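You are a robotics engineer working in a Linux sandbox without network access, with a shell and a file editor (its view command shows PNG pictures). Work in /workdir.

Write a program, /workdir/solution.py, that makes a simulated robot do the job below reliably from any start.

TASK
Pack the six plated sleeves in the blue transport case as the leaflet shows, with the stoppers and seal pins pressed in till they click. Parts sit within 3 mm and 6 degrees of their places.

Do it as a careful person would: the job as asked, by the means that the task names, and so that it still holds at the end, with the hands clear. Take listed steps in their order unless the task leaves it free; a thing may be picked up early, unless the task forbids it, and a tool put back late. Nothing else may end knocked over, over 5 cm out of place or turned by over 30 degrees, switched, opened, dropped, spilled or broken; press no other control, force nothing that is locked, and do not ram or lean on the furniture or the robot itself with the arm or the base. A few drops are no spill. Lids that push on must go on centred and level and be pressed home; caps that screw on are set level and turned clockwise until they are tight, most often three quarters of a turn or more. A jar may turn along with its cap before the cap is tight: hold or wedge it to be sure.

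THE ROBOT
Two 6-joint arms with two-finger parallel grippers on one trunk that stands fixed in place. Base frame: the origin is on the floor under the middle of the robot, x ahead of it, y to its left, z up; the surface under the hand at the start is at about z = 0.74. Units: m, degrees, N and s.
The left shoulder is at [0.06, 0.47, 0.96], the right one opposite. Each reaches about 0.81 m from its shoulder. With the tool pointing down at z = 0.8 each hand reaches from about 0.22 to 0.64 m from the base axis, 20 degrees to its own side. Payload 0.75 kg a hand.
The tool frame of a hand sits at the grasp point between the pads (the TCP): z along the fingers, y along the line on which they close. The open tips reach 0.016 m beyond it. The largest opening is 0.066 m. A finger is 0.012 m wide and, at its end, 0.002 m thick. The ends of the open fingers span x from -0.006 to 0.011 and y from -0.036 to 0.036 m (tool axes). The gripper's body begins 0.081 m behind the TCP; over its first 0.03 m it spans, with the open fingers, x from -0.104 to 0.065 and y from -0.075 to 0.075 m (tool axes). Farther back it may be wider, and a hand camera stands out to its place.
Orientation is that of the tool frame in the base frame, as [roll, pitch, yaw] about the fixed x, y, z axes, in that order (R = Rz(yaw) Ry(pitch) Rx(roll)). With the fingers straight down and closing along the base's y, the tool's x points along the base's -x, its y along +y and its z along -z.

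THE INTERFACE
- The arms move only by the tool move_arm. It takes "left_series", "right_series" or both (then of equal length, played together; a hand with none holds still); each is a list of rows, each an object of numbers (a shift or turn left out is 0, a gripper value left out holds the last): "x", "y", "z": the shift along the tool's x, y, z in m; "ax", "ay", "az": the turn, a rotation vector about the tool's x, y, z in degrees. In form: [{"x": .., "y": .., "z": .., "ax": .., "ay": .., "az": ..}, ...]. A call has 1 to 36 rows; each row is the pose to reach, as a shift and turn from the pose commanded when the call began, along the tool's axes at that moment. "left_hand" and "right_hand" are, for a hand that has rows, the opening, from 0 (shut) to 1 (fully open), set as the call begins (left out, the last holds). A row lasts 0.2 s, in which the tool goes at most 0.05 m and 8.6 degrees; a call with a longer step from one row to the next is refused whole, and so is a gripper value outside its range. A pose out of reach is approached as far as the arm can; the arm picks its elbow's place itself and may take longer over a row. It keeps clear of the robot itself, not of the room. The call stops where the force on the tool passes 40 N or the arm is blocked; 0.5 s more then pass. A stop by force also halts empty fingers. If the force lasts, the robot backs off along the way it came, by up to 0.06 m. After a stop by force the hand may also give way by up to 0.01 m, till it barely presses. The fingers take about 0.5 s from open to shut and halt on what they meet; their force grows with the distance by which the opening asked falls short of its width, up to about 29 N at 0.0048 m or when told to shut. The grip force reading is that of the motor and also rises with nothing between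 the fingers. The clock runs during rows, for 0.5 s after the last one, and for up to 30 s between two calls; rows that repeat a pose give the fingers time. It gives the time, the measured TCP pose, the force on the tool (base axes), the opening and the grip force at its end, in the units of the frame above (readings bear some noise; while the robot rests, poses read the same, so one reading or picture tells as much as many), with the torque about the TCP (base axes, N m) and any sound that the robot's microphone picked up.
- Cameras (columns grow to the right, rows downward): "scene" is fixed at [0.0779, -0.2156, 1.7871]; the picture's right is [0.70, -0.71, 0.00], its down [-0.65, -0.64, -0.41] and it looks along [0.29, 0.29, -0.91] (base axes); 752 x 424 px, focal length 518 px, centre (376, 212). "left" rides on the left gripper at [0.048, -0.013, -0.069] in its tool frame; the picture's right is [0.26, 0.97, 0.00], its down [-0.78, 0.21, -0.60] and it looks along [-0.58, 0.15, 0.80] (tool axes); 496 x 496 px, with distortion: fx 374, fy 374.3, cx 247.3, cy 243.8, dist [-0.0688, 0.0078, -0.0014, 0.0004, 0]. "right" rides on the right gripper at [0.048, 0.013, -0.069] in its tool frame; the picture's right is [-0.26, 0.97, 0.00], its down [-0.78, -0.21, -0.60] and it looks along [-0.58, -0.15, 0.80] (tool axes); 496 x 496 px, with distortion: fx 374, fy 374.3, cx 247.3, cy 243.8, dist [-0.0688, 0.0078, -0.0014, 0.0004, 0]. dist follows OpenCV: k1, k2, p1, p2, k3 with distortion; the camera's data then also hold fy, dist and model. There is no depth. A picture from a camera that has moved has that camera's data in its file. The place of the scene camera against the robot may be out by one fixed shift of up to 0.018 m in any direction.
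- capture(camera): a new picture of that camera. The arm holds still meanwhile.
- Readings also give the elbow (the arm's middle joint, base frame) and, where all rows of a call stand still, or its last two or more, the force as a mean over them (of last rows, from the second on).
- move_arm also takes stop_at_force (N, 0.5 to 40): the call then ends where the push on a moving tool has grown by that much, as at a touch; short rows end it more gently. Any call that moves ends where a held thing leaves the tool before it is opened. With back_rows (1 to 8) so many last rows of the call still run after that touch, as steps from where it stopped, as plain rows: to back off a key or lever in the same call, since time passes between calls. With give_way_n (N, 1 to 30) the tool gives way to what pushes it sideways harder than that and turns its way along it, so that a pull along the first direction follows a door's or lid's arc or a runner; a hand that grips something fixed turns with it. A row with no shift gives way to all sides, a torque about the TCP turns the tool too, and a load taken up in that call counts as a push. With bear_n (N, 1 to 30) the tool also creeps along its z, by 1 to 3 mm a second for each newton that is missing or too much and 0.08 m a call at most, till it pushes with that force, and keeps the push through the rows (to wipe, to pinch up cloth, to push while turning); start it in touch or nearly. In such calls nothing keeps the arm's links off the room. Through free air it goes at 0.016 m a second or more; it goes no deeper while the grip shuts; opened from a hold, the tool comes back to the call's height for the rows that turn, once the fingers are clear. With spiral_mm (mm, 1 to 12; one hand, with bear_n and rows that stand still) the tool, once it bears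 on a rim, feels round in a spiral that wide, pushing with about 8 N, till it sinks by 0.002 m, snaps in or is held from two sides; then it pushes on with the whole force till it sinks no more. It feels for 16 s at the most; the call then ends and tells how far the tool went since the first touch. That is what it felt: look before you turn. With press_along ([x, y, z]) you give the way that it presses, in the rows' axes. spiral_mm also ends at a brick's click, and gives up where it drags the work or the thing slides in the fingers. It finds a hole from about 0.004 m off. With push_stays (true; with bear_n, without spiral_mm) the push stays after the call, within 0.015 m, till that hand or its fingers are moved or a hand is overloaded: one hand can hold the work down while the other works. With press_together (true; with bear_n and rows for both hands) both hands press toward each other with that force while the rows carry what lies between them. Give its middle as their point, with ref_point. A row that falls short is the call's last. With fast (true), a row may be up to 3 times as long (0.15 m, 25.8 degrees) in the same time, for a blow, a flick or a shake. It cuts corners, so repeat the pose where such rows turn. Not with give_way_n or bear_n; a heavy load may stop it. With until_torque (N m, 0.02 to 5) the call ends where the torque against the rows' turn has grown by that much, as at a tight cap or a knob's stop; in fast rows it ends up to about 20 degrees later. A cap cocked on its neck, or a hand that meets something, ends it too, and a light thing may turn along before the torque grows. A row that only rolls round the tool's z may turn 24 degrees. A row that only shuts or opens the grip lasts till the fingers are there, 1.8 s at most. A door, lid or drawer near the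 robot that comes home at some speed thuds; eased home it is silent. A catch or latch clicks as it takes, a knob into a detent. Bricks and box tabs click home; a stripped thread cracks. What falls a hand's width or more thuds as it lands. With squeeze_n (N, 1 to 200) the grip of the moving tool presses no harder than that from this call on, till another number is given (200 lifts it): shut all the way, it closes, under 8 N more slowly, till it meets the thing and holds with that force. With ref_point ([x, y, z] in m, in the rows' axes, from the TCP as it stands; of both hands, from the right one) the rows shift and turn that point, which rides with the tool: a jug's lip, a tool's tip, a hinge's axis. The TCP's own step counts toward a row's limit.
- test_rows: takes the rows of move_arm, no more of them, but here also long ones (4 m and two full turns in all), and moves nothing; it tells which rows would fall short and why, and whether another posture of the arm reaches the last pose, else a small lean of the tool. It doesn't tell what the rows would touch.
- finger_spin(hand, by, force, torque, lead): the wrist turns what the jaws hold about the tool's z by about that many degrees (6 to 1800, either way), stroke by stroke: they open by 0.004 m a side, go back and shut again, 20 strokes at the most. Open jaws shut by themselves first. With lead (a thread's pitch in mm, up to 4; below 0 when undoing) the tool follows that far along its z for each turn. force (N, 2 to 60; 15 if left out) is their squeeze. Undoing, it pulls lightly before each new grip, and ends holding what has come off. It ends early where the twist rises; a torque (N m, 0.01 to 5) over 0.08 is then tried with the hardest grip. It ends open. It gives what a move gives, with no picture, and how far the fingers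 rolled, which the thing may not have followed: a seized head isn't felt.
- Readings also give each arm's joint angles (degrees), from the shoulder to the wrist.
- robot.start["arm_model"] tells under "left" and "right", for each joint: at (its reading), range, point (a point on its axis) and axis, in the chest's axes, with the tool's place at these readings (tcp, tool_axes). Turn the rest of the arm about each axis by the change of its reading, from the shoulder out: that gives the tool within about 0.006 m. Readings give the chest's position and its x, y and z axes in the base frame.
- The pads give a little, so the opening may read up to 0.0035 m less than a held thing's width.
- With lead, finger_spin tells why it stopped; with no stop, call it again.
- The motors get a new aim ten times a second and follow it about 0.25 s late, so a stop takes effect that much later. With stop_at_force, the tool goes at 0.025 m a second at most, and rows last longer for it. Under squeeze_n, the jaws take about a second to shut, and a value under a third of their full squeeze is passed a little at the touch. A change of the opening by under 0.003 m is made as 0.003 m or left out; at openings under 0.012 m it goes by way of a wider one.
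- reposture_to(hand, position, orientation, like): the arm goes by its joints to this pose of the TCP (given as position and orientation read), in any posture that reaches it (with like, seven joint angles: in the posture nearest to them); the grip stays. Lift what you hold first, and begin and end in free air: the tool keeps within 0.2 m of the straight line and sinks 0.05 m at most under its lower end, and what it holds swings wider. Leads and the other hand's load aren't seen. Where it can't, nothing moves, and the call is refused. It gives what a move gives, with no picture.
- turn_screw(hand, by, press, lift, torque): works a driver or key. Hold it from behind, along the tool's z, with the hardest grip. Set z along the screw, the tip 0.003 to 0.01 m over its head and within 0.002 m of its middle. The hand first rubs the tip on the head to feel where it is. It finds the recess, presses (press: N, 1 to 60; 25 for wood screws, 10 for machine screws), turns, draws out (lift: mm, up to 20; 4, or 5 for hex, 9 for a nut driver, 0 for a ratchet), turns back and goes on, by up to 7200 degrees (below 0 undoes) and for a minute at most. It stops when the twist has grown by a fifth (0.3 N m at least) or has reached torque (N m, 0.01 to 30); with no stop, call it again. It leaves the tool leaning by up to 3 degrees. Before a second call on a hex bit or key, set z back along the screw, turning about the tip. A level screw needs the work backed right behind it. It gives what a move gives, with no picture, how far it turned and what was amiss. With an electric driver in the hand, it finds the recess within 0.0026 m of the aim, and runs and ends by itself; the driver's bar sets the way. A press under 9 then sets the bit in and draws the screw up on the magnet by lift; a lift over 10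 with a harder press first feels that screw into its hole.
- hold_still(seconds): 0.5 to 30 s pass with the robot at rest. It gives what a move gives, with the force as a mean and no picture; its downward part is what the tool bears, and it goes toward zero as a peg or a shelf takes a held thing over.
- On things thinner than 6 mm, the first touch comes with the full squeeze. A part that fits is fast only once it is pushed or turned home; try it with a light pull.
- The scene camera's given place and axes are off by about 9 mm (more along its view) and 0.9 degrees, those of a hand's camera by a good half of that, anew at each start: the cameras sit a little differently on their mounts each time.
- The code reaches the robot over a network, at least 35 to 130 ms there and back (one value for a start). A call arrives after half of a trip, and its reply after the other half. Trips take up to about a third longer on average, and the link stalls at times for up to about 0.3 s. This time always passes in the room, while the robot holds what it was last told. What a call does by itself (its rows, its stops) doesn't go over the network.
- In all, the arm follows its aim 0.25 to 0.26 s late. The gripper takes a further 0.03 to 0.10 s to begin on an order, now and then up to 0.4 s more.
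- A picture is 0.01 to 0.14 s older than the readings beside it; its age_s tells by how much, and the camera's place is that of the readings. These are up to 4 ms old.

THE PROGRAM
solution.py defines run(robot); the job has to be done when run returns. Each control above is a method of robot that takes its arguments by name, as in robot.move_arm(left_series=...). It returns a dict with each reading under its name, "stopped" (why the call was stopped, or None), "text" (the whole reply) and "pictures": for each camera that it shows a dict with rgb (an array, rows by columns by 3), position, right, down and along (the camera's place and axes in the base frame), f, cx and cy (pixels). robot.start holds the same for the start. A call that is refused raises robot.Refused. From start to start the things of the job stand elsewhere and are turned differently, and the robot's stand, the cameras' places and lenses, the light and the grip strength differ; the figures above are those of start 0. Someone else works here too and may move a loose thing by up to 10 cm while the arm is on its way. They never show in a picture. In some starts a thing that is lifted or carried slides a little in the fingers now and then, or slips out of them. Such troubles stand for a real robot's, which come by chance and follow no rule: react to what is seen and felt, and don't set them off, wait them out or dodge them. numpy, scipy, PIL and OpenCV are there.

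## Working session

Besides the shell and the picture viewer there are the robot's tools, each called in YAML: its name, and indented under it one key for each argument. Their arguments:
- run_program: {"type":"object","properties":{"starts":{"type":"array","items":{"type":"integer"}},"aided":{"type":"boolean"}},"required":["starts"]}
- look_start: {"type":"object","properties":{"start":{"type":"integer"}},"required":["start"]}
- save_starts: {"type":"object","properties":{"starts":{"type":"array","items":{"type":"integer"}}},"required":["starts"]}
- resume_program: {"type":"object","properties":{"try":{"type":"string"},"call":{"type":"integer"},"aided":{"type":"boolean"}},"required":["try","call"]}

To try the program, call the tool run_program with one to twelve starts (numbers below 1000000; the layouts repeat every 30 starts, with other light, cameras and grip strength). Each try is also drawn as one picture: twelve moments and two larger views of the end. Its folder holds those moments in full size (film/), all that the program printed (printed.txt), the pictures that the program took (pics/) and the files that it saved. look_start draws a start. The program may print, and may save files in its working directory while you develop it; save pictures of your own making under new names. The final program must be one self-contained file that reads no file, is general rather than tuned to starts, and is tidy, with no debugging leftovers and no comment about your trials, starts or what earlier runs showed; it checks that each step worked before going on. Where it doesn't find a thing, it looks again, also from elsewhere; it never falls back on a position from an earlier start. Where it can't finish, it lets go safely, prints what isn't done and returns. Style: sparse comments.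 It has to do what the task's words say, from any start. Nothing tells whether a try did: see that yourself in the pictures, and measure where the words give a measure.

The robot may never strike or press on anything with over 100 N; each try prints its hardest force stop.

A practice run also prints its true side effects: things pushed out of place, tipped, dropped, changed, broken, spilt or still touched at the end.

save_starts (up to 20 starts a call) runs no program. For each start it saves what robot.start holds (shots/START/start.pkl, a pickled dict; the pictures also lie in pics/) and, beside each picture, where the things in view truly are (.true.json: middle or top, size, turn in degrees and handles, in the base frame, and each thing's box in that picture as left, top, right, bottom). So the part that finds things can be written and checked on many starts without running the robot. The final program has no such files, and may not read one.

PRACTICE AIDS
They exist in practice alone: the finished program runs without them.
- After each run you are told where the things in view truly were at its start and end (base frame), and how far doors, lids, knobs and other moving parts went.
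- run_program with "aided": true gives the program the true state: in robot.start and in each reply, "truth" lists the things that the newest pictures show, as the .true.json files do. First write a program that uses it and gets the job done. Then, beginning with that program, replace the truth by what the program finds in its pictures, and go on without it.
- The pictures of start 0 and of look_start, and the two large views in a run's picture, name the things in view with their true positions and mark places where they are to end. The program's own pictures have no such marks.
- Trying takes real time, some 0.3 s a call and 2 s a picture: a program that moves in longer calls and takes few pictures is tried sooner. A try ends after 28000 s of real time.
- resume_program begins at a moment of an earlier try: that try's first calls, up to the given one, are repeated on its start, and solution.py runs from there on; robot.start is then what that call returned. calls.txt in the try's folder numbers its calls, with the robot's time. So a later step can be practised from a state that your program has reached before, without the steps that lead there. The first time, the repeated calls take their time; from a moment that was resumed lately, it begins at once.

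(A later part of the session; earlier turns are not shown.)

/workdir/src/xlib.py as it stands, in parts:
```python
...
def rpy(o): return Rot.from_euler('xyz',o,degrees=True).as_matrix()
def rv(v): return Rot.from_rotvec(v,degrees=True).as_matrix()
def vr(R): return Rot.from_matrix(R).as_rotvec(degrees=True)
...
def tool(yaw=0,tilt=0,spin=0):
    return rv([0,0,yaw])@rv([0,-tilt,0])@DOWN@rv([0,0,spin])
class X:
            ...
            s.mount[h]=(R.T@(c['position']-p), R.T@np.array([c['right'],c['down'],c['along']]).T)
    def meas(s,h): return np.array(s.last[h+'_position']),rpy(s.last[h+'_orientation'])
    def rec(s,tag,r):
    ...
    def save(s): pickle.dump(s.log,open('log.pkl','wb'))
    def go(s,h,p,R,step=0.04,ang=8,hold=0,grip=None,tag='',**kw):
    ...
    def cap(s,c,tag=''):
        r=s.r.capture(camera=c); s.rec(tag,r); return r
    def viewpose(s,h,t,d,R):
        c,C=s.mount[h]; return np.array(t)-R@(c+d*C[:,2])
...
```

View /workdir/v/a.png

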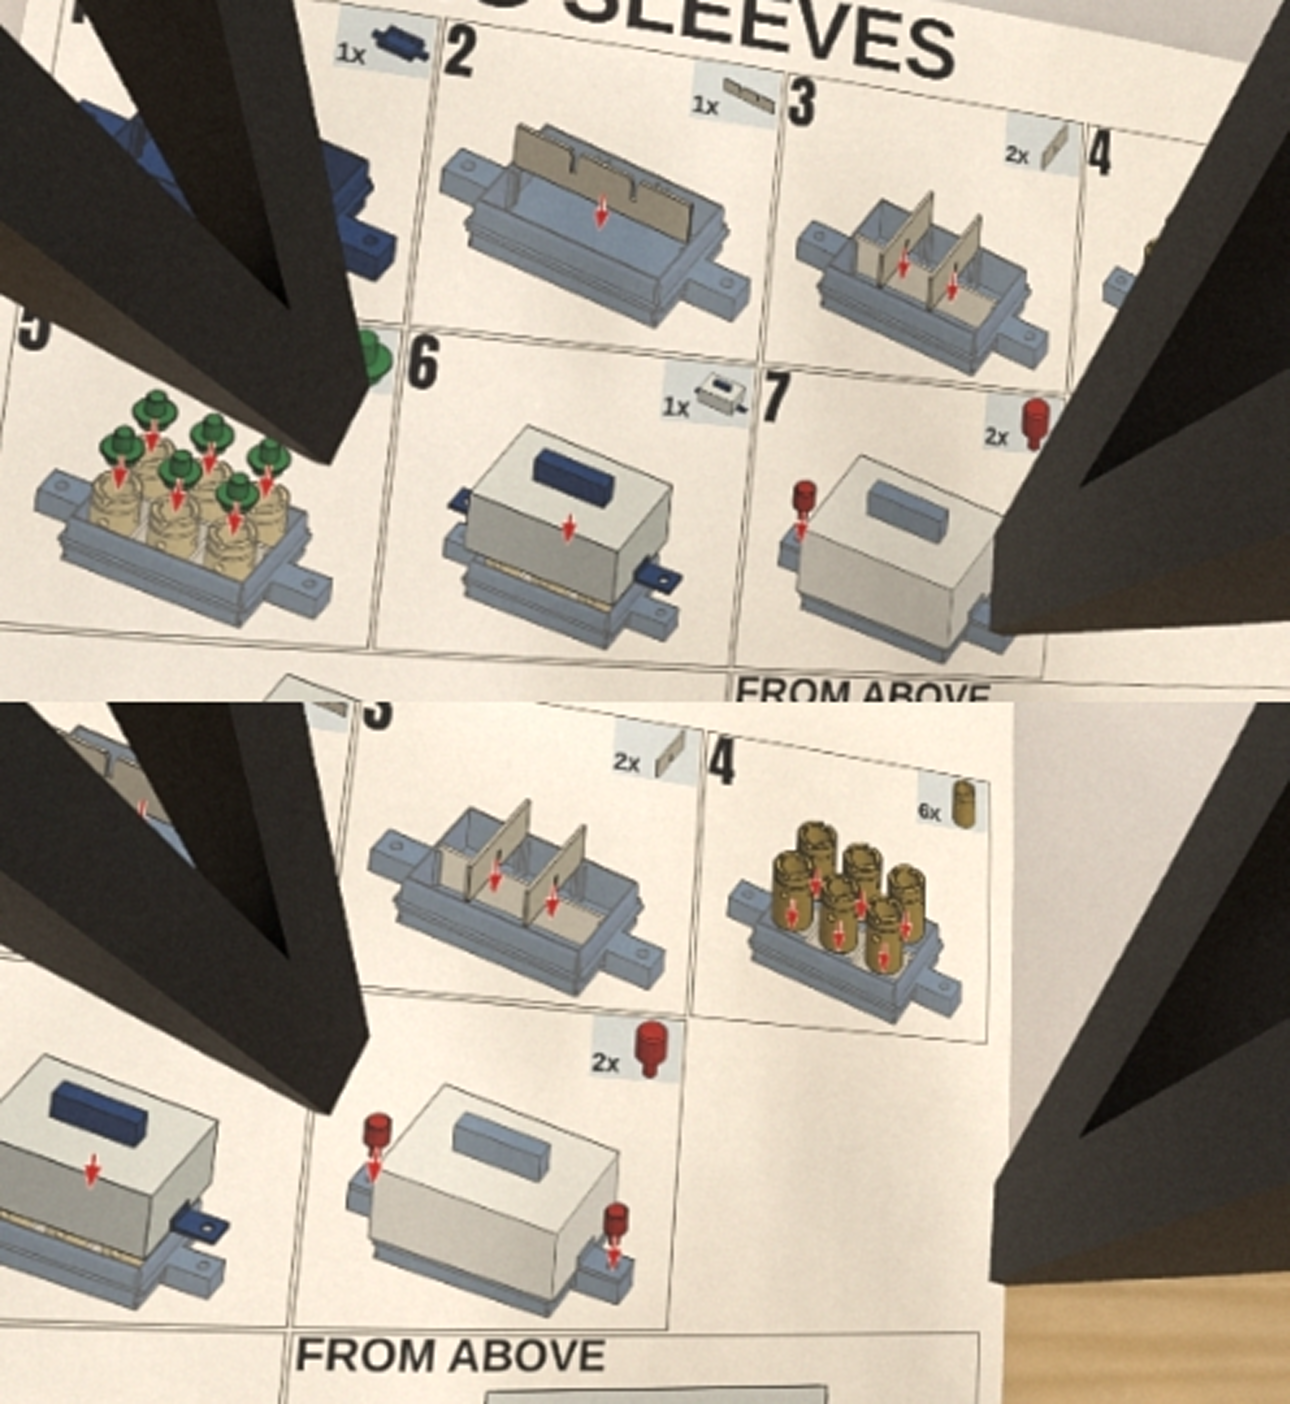

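```bash
cd /workdir; python3 - <<'E'
import cv2,numpy as np
def z(f,box,s,g=0.6):
    a=cv2.imread(f)[box[1]:box[3],box[0]:box[2]]
    a=(255*(a/255.)**g).astype(np.uint8)
    return cv2.resize(a,None,fx=s,fy=s,interpolation=cv2.INTER_CUBIC)
p='runs/004_start7/pics/'
a=z(p+'006_left.png',(20,70,490,400),3)
cv2.imwrite('v/a.png',a)
b=z(p+'023_left.png',(0,310,280,470),4)[::-1,::-1]
c=z(p+'042_right.png',(0,320,280,496),4)[::-1,::-1]
cv2.imwrite('v/b.png',np.vstack([b,c]))
E
```

```text
(no output)
```

View /workdir/v/a.png

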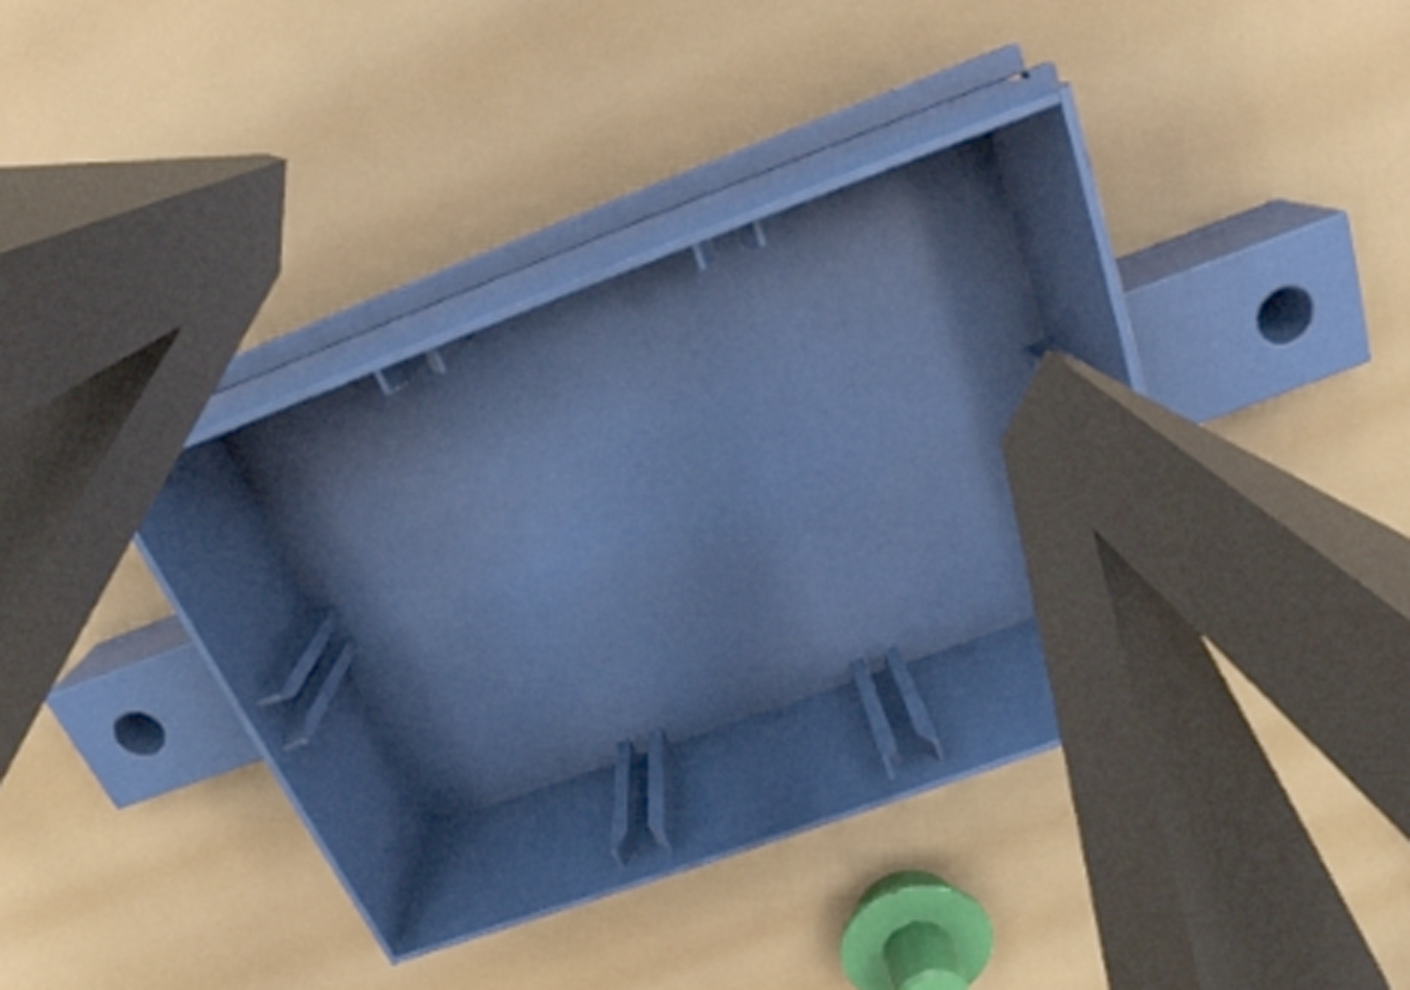

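View /workdir/v/b.png

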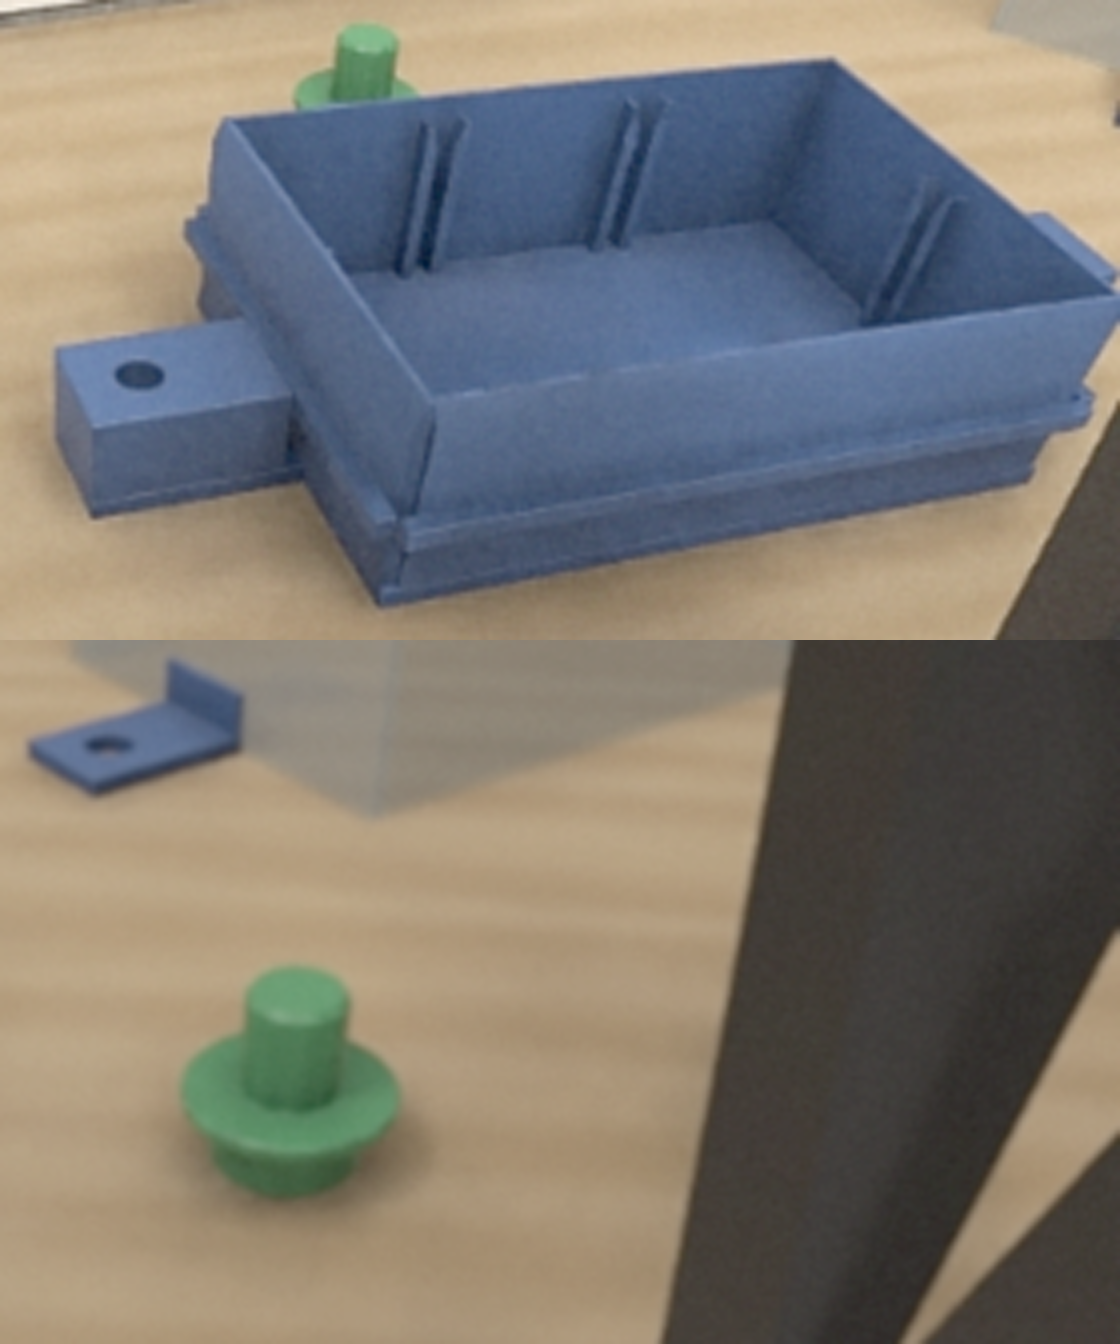

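```bash
cd /workdir; cat > src/kin0.py <<'E'
class Arm:
    def __init__(s,m,chest):
        k=[0,1,3,4,5,6]
        s.q0=np.array(m['at'])[k]; s.P=np.array(m['point'])[k]+chest; s.A=np.array(m['axis'])[k]; s.A/=np.linalg.norm(s.A,axis=1)[:,None]
        s.tcp=np.array(m['tcp'])+chest; s.R0=Rot.from_matrix(np.array(m['tool_axes']).T).as_matrix(); s.rng=np.array(m['range'])[k]
    def fk(s,q,full=False):
        R=np.eye(3);t=np.zeros(3);ax=[];pt=[]
        for i in range(6):
            a=R@s.A[i];p=R@s.P[i]+t;ax.append(a);pt.append(p)
            Q=rv(a*(q[i]-s.q0[i]));R=Q@R;t=Q@(t-p)+p
        p=R@s.tcp+t
        if full: return p,R@s.R0,np.array(ax),np.array(pt)
        return p,R@s.R0
    def ik(s,p,R,q):
        q=np.array(q,float)
        for _ in range(60):
            p1,R1,ax,pt=s.fk(q,True)
            J=np.vstack([np.cross(ax,p1-pt).T,ax.T*0.2]); e=np.r_[p-p1,np.radians(vr(R@R1.T))*0.2]
            if np.linalg.norm(e)<1e-6: return q
            d=np.degrees(np.linalg.solve(J.T@J+1e-6*np.eye(6),J.T@e)); q+=d*min(1,15/np.abs(d).max())
        return None
E
cat > src/e2.py <<'E'
def run(robot):
    x=X(robot); rng=np.random.default_rng(1)
    C=np.array([t['centre'] for t in robot.start['truth'] if t['name']=='transport case'][0])
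    for h,o,sg in(('left','right',1),('right','left',-1)):
        x.go(o,[0.28,-0.4*sg,1.0],tool(0))
        A=Arm(robot.start['arm_model'][h],np.array(robot.start['chest position']))
        q=np.array(x.last[h+'_joint angles'])[[0,1,3,4,5,6]]
        az=np.degrees(np.arctan2(C[1]-0.47*sg,C[0]-0.06))
        n=0
        while n<22:
            R=tool(az+rng.uniform(-30,30),rng.uniform(-15,35),0)@rv([rng.uniform(-12,12),0,0])@rv([0,0,rng.uniform(-60,60) if n<16 else rng.uniform(90,160)])
            p=x.viewpose(h,C+np.r_[rng.uniform(-.02,.02,2),0],rng.uniform(.2,.33),R)
            q1=A.ik(p,R,q)
            if q1 is None or p[2]<0.87 or q1[2]<25 or abs(q1[3])>70 or q1[4]<20 or q1[4]>120 or abs(q1[5])>170 or (p+R@[-.104,0,-.08])[2]<0.88 or (p+R@[.065,0,-.07])[2]<0.87 or (p+R@[-.104,0,-.08])[0]>0.66: continue
            q=q1;n+=1
            x.go(h,p,R,tag='rand',hold=1); x.cap(h,'rand')
        R=tool(az,12); p=x.viewpose(h,C,0.2,R)
        x.go(h,p+[0,0,.05],R); x.go(h,p,R,tag='base',hold=2); x.cap(h,'base')
        for a in range(3):
            for k in (2,4,6,8,10,8,6,4,2,0,-2,-4,-6,-3,0):
                x.go(h,p+np.eye(3)[a]*k/1000,R,tag='small%d'%a)
                if k in(10,-6,0,4): x.cap(h,'small')
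        x.go(h,p+[0,0,.1],R)
    x.save()
E
cat src/xlib.py src/kin0.py src/e2.py > solution.py
```

```text
(no output)
```

run_program:
  starts: [11,23,8]
  aided: true

```text
start 11: the program ran to its end; ended at 185 s after 224 calls; force stops 0; side effects: none; picture: runs/005_start11/film.png
truly, at the start (base frame, m): transport case middle [0.458, -0.016, 0.76], turned -95.0 degrees; long divider middle [0.606, 0.255, 0.765], turned -98.0 degrees; short divider middle [0.537, 0.266, 0.765], turned -98.0 degrees; short divider middle [0.572, 0.261, 0.765], turned -98.0 degrees; plated sleeve middle [0.456, 0.325, 0.769], turned -43.0 degrees; plated sleeve middle [0.36, 0.095, 0.769], turned 162.0 degrees; plated sleeve middle [0.726, 0.264, 0.769], turned 46.0 degrees; plated sleeve middle [0.422, 0.232, 0.769], turned -102.0 degrees; plated sleeve middle [0.462, 0.138, 0.769], turned 171.0 degrees; plated sleeve middle [0.297, 0.071, 0.769], turned -151.0 degrees; clear hood middle [0.601, -0.315, 0.784], turned -91.0 degrees; green stopper middle [0.604, 0.002, 0.753], turned 172.0 degrees; green stopper middle [0.505, -0.328, 0.753], turned 19.0 degrees; green stopper middle [0.348, -0.16, 0.753], turned -74.0 degrees; green stopper middle [0.41, -0.211, 0.753], turned -58.0 degrees; green stopper middle [0.579, 0.127, 0.753], turned -41.0 degrees
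truly, at the end (base frame, m): transport case middle [0.458, -0.016, 0.76], turned -95.0 degrees; long divider middle [0.606, 0.255, 0.765], turned -98.0 degrees; short divider middle [0.537, 0.266, 0.765], turned -98.0 degrees; short divider middle [0.572, 0.261, 0.765], turned -98.0 degrees; plated sleeve middle [0.456, 0.325, 0.769], turned -43.0 degrees; plated sleeve middle [0.36, 0.095, 0.769], turned 162.0 degrees; plated sleeve middle [0.726, 0.264, 0.769], turned 46.0 degrees; plated sleeve middle [0.422, 0.232, 0.769], turned -102.0 degrees; plated sleeve middle [0.462, 0.138, 0.769], turned 171.0 degrees; plated sleeve middle [0.297, 0.071, 0.769], turned -151.0 degrees; clear hood middle [0.601, -0.315, 0.784], turned -91.0 degrees; green stopper middle [0.604, 0.002, 0.753], turned 172.0 degrees; green stopper middle [0.505, -0.328, 0.753], turned 19.0 degrees; green stopper middle [0.348, -0.16, 0.753], turned -74.0 degrees; green stopper middle [0.41, -0.211, 0.753], turned -58.0 degrees; green stopper middle [0.579, 0.127, 0.753], turned -41.0 degrees
9 0.1 None [] [51. 35.  0. 85. -1. 49.  2.]
small1 right t 169.1 err [ -1.4   2.  -10. ] [-0.9  0.7 -0.1] F [7.7, 9.4, -3.0] w 0.0659 0.0 None [] [51. 35.  0. 86. -1. 49.  2.]
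small1 right t 170.0 err [-1.6 -1.3 -9.9] [-0.9  0.7 -0.1] F [-0.1, -0.7, -4.0] w 0.0659 0.1 None [] [51. 35.  0. 86. -1. 49.  2.]
small1 right t 170.8 err [-1.2 -3.2 -8. ] [-0.8  0.7 -0.2] F [-1.0, -2.2, -2.8] w 0.0659 0.0 None [] [51. 35.  0. 86. -1. 49.  2.]
small2 right t 171.7 err [-0.8 -2.1 -8.2] [-0.8  0.7 -0.3] F [-1.3, -1.6, -3.0] w 0.0659 0.2 None [] [51. 34.  0. 85. -1. 50.  2.]
small2 right t 172.5 err [ -1.4  -3.  -10.2] [-1.   0.9 -0.3] F [0.2, -1.5, -5.0] w 0.0659 0.1 None [] [51. 34.  0. 85. -1. 50.  2.]
small2 right t 173.4 err [ -1.4  -3.1 -11.6] [-1.1  1.  -0.2] F [-0.3, -0.2, -4.9] w 0.0659 0.1 None [] [51. 34.  0. 85. -1. 50.  2.]
small2 right t 174.2 err [ -1.4  -2.8 -12.2] [-1.1  0.9 -0.2] F [3.3, 3.1, -5.7] w 0.0659 0.1 None [] [51. 34.  0. 85. -1. 50.  2.]
small2 right t 175.0 err [ -1.5  -2.8 -11.3] [-1.   0.9 -0.2] F [4.0, 4.6, -4.5] w 0.0659 0.1 None [] [51. 34.  0. 85. -0. 50.  2.]
small2 right t 175.8 err [-1.5 -2.7 -9. ] [-0.9  0.8 -0.2] F [1.1, 1.5, -3.3] w 0.0659 0.1 None [] [51. 34.  0. 85. -0. 50.  2.]
small2 right t 176.6 err [-1.2 -2.3 -6.8] [-0.8  0.7 -0.2] F [2.1, 3.0, -2.0] w 0.0659 0.1 None [] [51. 34.  0. 85. -0. 50.  2.]
small2 right t 177.4 err [-0.5 -1.6 -4.8] [-0.7  0.6 -0.2] F [0.9, 1.0, -2.4] w 0.0659 0.1 None [] [51. 34.  0. 85. -0. 50.  2.]
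small2 right t 178.3 err [ 0.1 -0.9 -2.4] [-0.5  0.4 -0.2] F [0.4, 0.9, -0.1] w 0.0659 0.0 None [] [51. 34.  0. 85. -0. 50.  2.]
small2 right t 179.1 err [ 0.7 -0.2 -0.3] [-0.2  0.2 -0.2] F [2.6, 2.2, -0.6] w 0.0659 0.0 None [] [51. 34.  0. 85. -0. 49.  2.]
small2 right t 180.0 err [1.4 0.7 1.9] [-0.  -0.  -0.2] F [3.1, 4.2, 0.5] w 0.0659 0.0 None [] [51. 34.  0. 85. -0. 49.  2.]
small2 right t 180.8 err [1.6 1.1 3.5] [ 0.2 -0.1 -0.2] F [2.5, 2.4, 2.3] w 0.0659 0.0 None [] [51. 34.  0. 85. -1. 49.  2.]
small2 right t 181.6 err [1.4 1.1 4.8] [ 0.3 -0.3 -0.2] F [1.0, 0.8, 2.3] w 0.0659 0.0 None [] [51. 34.  0. 85. -1. 48.  2.]
small2 right t 182.4 err [1.3 0.9 1.7] [ 0.2 -0.2 -0.2] F [1.5, 2.2, 0.0] w 0.0659 0.0 None [] [51. 34.  0. 85. -0. 48.  2.]
small2 right t 183.2 err [ 0.6 -0.1 -2.1] [-0.1  0.1 -0.2] F [1.2, 2.8, -1.3] w 0.0659 0.0 None [] [51. 34.  0. 85. -0. 49.  2.]
 right t 184.5 err [ -1.7  -2.7 -15.4] [-1.2  0.9 -0.2] F [0.4, 1.3, -4.9] w 0.0659 0.2 None [] [51. 28.  0. 78. -0. 64.  2.]

start 23: the program ran to its end; ended at 175 s after 224 calls; force stops 0; side effects: none; picture: runs/005_start23/film.png
truly, at the start (base frame, m): transport case middle [0.471, -0.032, 0.76], turned -94.0 degrees; long divider middle [0.619, 0.223, 0.765], turned -101.0 degrees; short divider middle [0.55, 0.236, 0.765], turned -101.0 degrees; short divider middle [0.585, 0.23, 0.765], turned -101.0 degrees; plated sleeve middle [0.399, 0.396, 0.769], turned 18.0 degrees; plated sleeve middle [0.374, 0.157, 0.769], turned 4.0 degrees; plated sleeve middle [0.335, 0.407, 0.769], turned -115.0 degrees; plated sleeve middle [0.316, 0.198, 0.769], turned 15.0 degrees; plated sleeve middle [0.34, 0.296, 0.769], turned 140.0 degrees; plated sleeve middle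 [0.405, 0.255, 0.769], turned 151.0 degrees; clear hood middle [0.568, -0.365, 0.784], turned 77.0 degrees; green stopper middle [0.582, -0.137, 0.753], turned -130.0 degrees; green stopper middle [0.581, 0.057, 0.753], turned 7.0 degrees; green stopper middle [0.368, -0.164, 0.753], turned -164.0 degrees; green stopper middle [0.559, -0.205, 0.753], turned 118.0 degrees; green stopper middle [0.298, -0.097, 0.753], turned -40.0 degrees
truly, at the end (base frame, m): transport case middle [0.471, -0.032, 0.76], turned -94.0 degrees; long divider middle [0.619, 0.223, 0.765], turned -101.0 degrees; short divider middle [0.55, 0.236, 0.765], turned -101.0 degrees; short divider middle [0.585, 0.23, 0.765], turned -101.0 degrees; plated sleeve middle [0.399, 0.396, 0.769], turned 18.0 degrees; plated sleeve middle [0.374, 0.157, 0.769], turned 4.0 degrees; plated sleeve middle [0.335, 0.407, 0.769], turned -115.0 degrees; plated sleeve middle [0.316, 0.198, 0.769], turned 15.0 degrees; plated sleeve middle [0.34, 0.296, 0.769], turned 140.0 degrees; plated sleeve middle [0.405, 0.255, 0.769], turned 151.0 degrees; clear hood middle [0.568, -0.365, 0.784], turned 77.0 degrees; green stopper middle [0.582, -0.137, 0.753], turned -130.0 degrees; green stopper middle [0.581, 0.057, 0.753], turned 7.0 degrees; green stopper middle [0.559, -0.205, 0.753], turned 118.0 degrees; green stopper middle [0.298, -0.097, 0.753], turned -40.0 degrees; green stopper middle [0.31, -0.407, 0.753], turned 77.0 degrees
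661 0.0 None [] [49. 34.  0. 87. -0. 48.  2.]
small1 right t 160.5 err [-0.9  0.5 -8.1] [-0.8  0.6  0.3] F [7.7, 9.9, -3.7] w 0.0661 0.0 None [] [48. 34.  0. 88. -0. 48.  2.]
small1 right t 161.3 err [-1.5 -3.2 -8.3] [-0.9  0.7  0.3] F [0.3, 1.0, -3.9] w 0.0661 0.0 None [] [48. 34.  0. 88. -0. 48.  2.]
small1 right t 162.1 err [-1.6 -3.5 -6. ] [-0.7  0.6  0.1] F [-2.9, -3.5, -3.8] w 0.0661 0.0 None [] [49. 33.  0. 87. -0. 48.  2.]
small2 right t 162.9 err [-1.8 -3.7 -7.8] [-0.7  0.7  0.1] F [-2.3, -2.0, -3.6] w 0.0661 0.0 None [] [49. 33.  0. 87. -0. 48.  2.]
small2 right t 163.6 err [-2.3 -4.  -9.4] [-0.9  0.8  0.1] F [-1.1, -0.4, -5.1] w 0.0661 0.2 None [] [49. 33.  0. 87. -0. 49.  2.]
small2 right t 164.4 err [ -1.8  -3.5 -10.3] [-0.9  0.9  0.1] F [-0.6, -1.2, -4.5] w 0.0661 0.1 None [] [49. 33.  0. 87. -0. 49.  2.]
small2 right t 165.2 err [ -2.2  -4.  -12. ] [-1.1  1.   0.1] F [-0.1, 0.4, -5.3] w 0.0661 0.1 None [] [49. 33.  0. 87. -0. 49.  2.]
small2 right t 165.9 err [ -2.2  -4.2 -11.9] [-1.1  1.   0.1] F [1.7, 0.4, -4.6] w 0.0661 0.1 None [] [49. 33.  0. 87. -0. 50.  2.]
small2 right t 166.7 err [-2.1 -4.1 -9.5] [-1.1  1.   0.1] F [2.4, 2.2, -3.5] w 0.0661 0.1 None [] [49. 33.  0. 87. -0. 50.  2.]
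small2 right t 167.5 err [-1.3 -3.2 -7.4] [-0.9  0.8  0.1] F [2.2, 1.7, -3.0] w 0.0661 0.0 None [] [49. 33.  0. 87. -0. 49.  2.]
small2 right t 168.2 err [-1.1 -2.5 -4.8] [-0.7  0.6  0.1] F [1.5, 2.1, -2.3] w 0.0661 0.1 None [] [49. 33.  0. 87. -0. 49.  2.]
small2 right t 169.1 err [-0.6 -1.8 -2.6] [-0.5  0.5  0.1] F [2.2, 2.3, -0.7] w 0.0661 0.0 None [] [49. 33.  0. 87. -0. 49.  2.]
small2 right t 169.9 err [ 0.1 -0.8 -0.2] [-0.2  0.2  0.1] F [0.0, 0.5, 0.4] w 0.0661 0.1 None [] [49. 33.  0. 87. -0. 48.  2.]
small2 right t 170.7 err [ 1.  -0.3  1.7] [-0.1  0.1  0.1] F [1.3, 1.5, 1.0] w 0.0661 0.0 None [] [49. 33.  0. 87. -0. 48.  2.]
small2 right t 171.4 err [1.2 0.5 3.7] [ 0.1 -0.1  0.1] F [1.7, 1.4, 2.3] w 0.0661 0.1 None [] [49. 33.  0. 87. -0. 48.  2.]
small2 right t 172.2 err [1.5 0.9 5.7] [ 0.2 -0.2  0.1] F [-0.6, -1.1, 2.3] w 0.0661 0.1 None [] [49. 33.  0. 87. -0. 48.  2.]
small2 right t 173.0 err [1.4 0.9 2.6] [ 0.2 -0.2  0.1] F [0.5, -0.2, 0.5] w 0.0661 0.1 None [] [49. 33.  0. 87. -0. 48.  2.]
small2 right t 173.7 err [ 0.7  0.1 -0.6] [0.  0.  0.1] F [-0.7, -0.8, -0.8] w 0.0661 0.0 None [] [49. 33.  0. 87. -0. 48.  2.]
 right t 174.9 err [ -1.   -2.1 -13.3] [-1.2  1.   0.1] F [0.2, 1.1, -4.6] w 0.0661 0.2 None [] [49. 27.  0. 80. -0. 63.  2.]

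start 8: the program ran to its end; ended at 193 s after 224 calls; force stops 0; side effects: none; picture: runs/005_start8/film.png
truly, at the start (base frame, m): transport case middle [0.462, -0.029, 0.76], turned 104.0 degrees; long divider middle [0.609, 0.227, 0.765], turned -82.0 degrees; short divider middle [0.54, 0.217, 0.765], turned -82.0 degrees; short divider middle [0.574, 0.222, 0.765], turned -82.0 degrees; plated sleeve middle [0.574, 0.006, 0.769], turned -73.0 degrees; plated sleeve middle [0.354, 0.391, 0.769], turned 157.0 degrees; plated sleeve middle [0.436, 0.147, 0.769], turned -84.0 degrees; plated sleeve middle [0.412, 0.31, 0.769], turned -164.0 degrees; plated sleeve middle [0.423, 0.241, 0.769], turned -96.0 degrees; plated sleeve middle [0.295, 0.276, 0.769], turned -64.0 degrees; clear hood middle [0.568, -0.297, 0.784], turned -94.0 degrees; green stopper middle [0.4, -0.185, 0.753], turned -101.0 degrees; green stopper middle [0.597, -0.091, 0.753], turned -2.0 degrees; green stopper middle [0.352, -0.11, 0.753], turned -9.0 degrees; green stopper middle [0.293, -0.079, 0.753], turned -28.0 degrees; green stopper middle [0.347, -0.31, 0.753], turned -22.0 degrees
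truly, at the end (base frame, m): transport case middle [0.462, -0.029, 0.76], turned 104.0 degrees; long divider middle [0.609, 0.227, 0.765], turned -82.0 degrees; short divider middle [0.54, 0.217, 0.765], turned -82.0 degrees; short divider middle [0.574, 0.222, 0.765], turned -82.0 degrees; plated sleeve middle [0.574, 0.006, 0.769], turned -73.0 degrees; plated sleeve middle [0.354, 0.391, 0.769], turned 157.0 degrees; plated sleeve middle [0.436, 0.147, 0.769], turned -84.0 degrees; plated sleeve middle [0.412, 0.31, 0.769], turned -164.0 degrees; plated sleeve middle [0.423, 0.241, 0.769], turned -96.0 degrees; plated sleeve middle [0.295, 0.276, 0.769], turned -64.0 degrees; clear hood middle [0.568, -0.297, 0.784], turned -94.0 degrees; green stopper middle [0.4, -0.185, 0.753], turned -101.0 degrees; green stopper middle [0.597, -0.091, 0.753], turned -2.0 degrees; green stopper middle [0.352, -0.11, 0.753], turned -9.0 degrees; green stopper middle [0.293, -0.079, 0.753], turned -28.0 degrees; green stopper middle [0.347, -0.31, 0.753], turned -22.0 degrees
F [7.8, 8.7, -3.0] w 0.066 0.1 None [] [50. 34.  0. 88. -1. 48.  2.]
small1 right t 176.0 err [-1.6 -0.2 -9.9] [-1.   0.8  0. ] F [7.0, 9.7, -3.1] w 0.066 0.0 None [] [50. 33.  0. 88. -1. 48.  2.]
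small1 right t 177.0 err [-1.4 -3.2 -9.4] [-1.   0.8  0. ] F [0.2, -0.5, -3.9] w 0.066 0.0 None [] [50. 33.  0. 88. -1. 48.  2.]
small1 right t 177.8 err [-0.2 -2.5 -5.6] [-0.7  0.5  0. ] F [-2.3, -3.7, -2.4] w 0.066 0.1 None [] [50. 33.  0. 87. -1. 48.  2.]
small2 right t 178.8 err [-0.7 -2.9 -7.4] [-0.8  0.6  0. ] F [-1.4, -1.9, -2.7] w 0.066 0.0 None [] [50. 33.  0. 87. -1. 48.  2.]
small2 right t 179.6 err [-0.9 -3.4 -8.8] [-1.   0.7  0. ] F [-0.6, -1.2, -4.0] w 0.066 0.0 None [] [50. 33.  0. 87. -1. 49.  2.]
small2 right t 180.6 err [-0.7 -3.  -9.4] [-1.   0.8  0. ] F [-1.3, -1.4, -3.6] w 0.066 0.1 None [] [50. 33.  0. 87. -1. 49.  2.]
small2 right t 181.5 err [ -1.1  -3.4 -11.3] [-1.2  0.9  0. ] F [2.2, 1.3, -5.1] w 0.066 0.1 None [] [50. 33.  0. 87. -1. 50.  2.]
small2 right t 182.3 err [ -1.6  -3.7 -12.8] [-1.3  1.1  0. ] F [1.9, 1.7, -5.8] w 0.066 0.1 None [] [50. 33.  0. 87. -1. 50.  2.]
small2 right t 183.3 err [-1.6 -3.6 -9.9] [-1.2  1.   0. ] F [3.2, 3.4, -3.1] w 0.066 0.0 None [] [50. 33.  0. 87. -1. 50.  2.]
small2 right t 184.1 err [-0.9 -2.9 -7.5] [-1.   0.8  0. ] F [2.1, 1.9, -2.7] w 0.066 0.1 None [] [50. 33.  0. 87. -1. 50.  2.]
small2 right t 184.9 err [-0.3 -2.3 -5.3] [-0.9  0.7  0. ] F [2.7, 3.5, -1.9] w 0.066 0.2 None [] [50. 33.  0. 87. -1. 49.  2.]
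small2 right t 185.9 err [ 0.4 -0.9 -2.9] [-0.5  0.5  0.1] F [2.9, 3.0, -0.3] w 0.066 0.1 None [] [50. 33.  0. 87. -1. 49.  2.]
small2 right t 186.7 err [ 1.2 -0.4 -0.8] [-0.3  0.3  0.1] F [2.8, 2.5, 1.6] w 0.066 0.1 None [] [50. 33.  0. 87. -1. 49.  2.]
small2 right t 187.7 err [1.3 0.3 1.2] [-0.1  0.1  0.1] F [2.3, 2.3, 1.4] w 0.066 0.0 None [] [50. 33.  0. 87. -1. 48.  2.]
small2 right t 188.5 err [1.8 0.4 2.8] [-0.  -0.   0.1] F [1.7, 1.2, 2.5] w 0.066 0.0 None [] [50. 33.  0. 87. -1. 48.  2.]
small2 right t 189.3 err [2.1 0.9 4.6] [ 0.2 -0.2  0.1] F [0.5, 1.0, 3.0] w 0.066 0.0 None [] [50. 33.  0. 87. -1. 48.  2.]
small2 right t 190.3 err [1.8 0.6 1.4] [ 0.1 -0.1  0.1] F [-2.6, -3.2, 0.4] w 0.066 0.1 None [] [50. 33.  0. 87. -1. 48.  2.]
small2 right t 191.1 err [ 1.3  0.  -1.7] [-0.1  0.1  0.1] F [-1.0, -1.2, -1.0] w 0.066 0.1 None [] [50. 33.  0. 87. -1. 48.  2.]
 right t 192.5 err [  0.   -1.2 -13.2] [-1.2  1.  -0.1] F [2.0, 1.6, -3.8] w 0.066 0.1 None [] [50. 27.  0. 79. -0. 64.  2.]
```

```bash
ls /workdir/runs
```

```text
002_start1
004_start7
005_start11
005_start23
005_start8
```

```bash
cd /workdir; python3 -c "import matplotlib; print(matplotlib.__version__)"; pip list 2>/dev/null | head -40 | tr '\n' ' ' | tr -s ' '; cat > an1.py <<'E'
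exec(open('src/xlib.py').read()); exec(open('src/kin0.py').read())
import matplotlib; matplotlib.use('Agg'); import matplotlib.pyplot as plt
np.set_printoptions(precision=2,suppress=True,linewidth=170)
fig,ax=plt.subplots(6,4,figsize=(16,13))
for ci,(st,h) in enumerate([(11,'left'),(11,'right'),(23,'left'),(23,'right')]):
    S=pickle.load(open(f'shots/{st}/start.pkl','rb')); L=pickle.load(open(f'runs/005_start{st}/log.pkl','rb'))
    A=Arm(S['arm_model'][h],np.array([0,0,.96]))
    p0,R0=np.array(S[h+'_position']),rpy(S[h+'_orientation'])
    rows=[];prev=None
    for d in L:
        if 'time_s' not in d: continue
        p,R=d['cmd'][h]
        if prev is not None and np.allclose(prev,p): continue
        prev=p
        qr=np.array(d[h+'_joint angles'])[[0,1,3,4,5,6]]
        qm=A.ik(np.array(d[h+'_position']),rpy(d[h+'_orientation']),qr); qc=A.ik(p,R,qr)
        if qm is None or qc is None: continue
        rows.append((d['tag'],qc,qm,qr))
    print(st,h,'ik-vs-read',np.std([r[2]-r[3] for r in rows],0),np.mean([r[2]-r[3] for r in rows],0))
    qc=np.array([r[1] for r in rows]);qm=np.array([r[2] for r in rows]);sm=np.array([r[0].startswith('small') for r in rows]);rn=np.array([r[0]=='rand' for r in rows])
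    for j in range(6):
        e=qm[:,j]-qc[:,j]; dq=np.r_[0,np.diff(qc[:,j])]
        ax[j,ci].plot(np.where(rn)[0],e[rn],'k-',lw=.3);ax[j,ci].scatter(np.where(rn)[0],e[rn],c=np.where(dq[rn]>0,'r','b'))
        ax[j,ci].plot(np.where(sm)[0],qc[sm,j]-qc[sm,j][0],'g.-',np.where(sm)[0],qm[sm,j]-qc[sm,j][0],'m.-');ax[j,ci].grid()
plt.tight_layout();plt.savefig('v/a.png',dpi=90)
E
python3 an1.py
```

```text
Traceback (most recent call last):
  File "<string>", line 1, in <module>
    import matplotlib; print(matplotlib.__version__)
    ^^^^^^^^^^^^^^^^^
ModuleNotFoundError: No module named 'matplotlib'
Traceback (most recent call last):
  File "/workdir/an1.py", line 2, in <module>
    import matplotlib; matplotlib.use('Agg'); import matplotlib.pyplot as plt
    ^^^^^^^^^^^^^^^^^
ModuleNotFoundError: No module named 'matplotlib'
```

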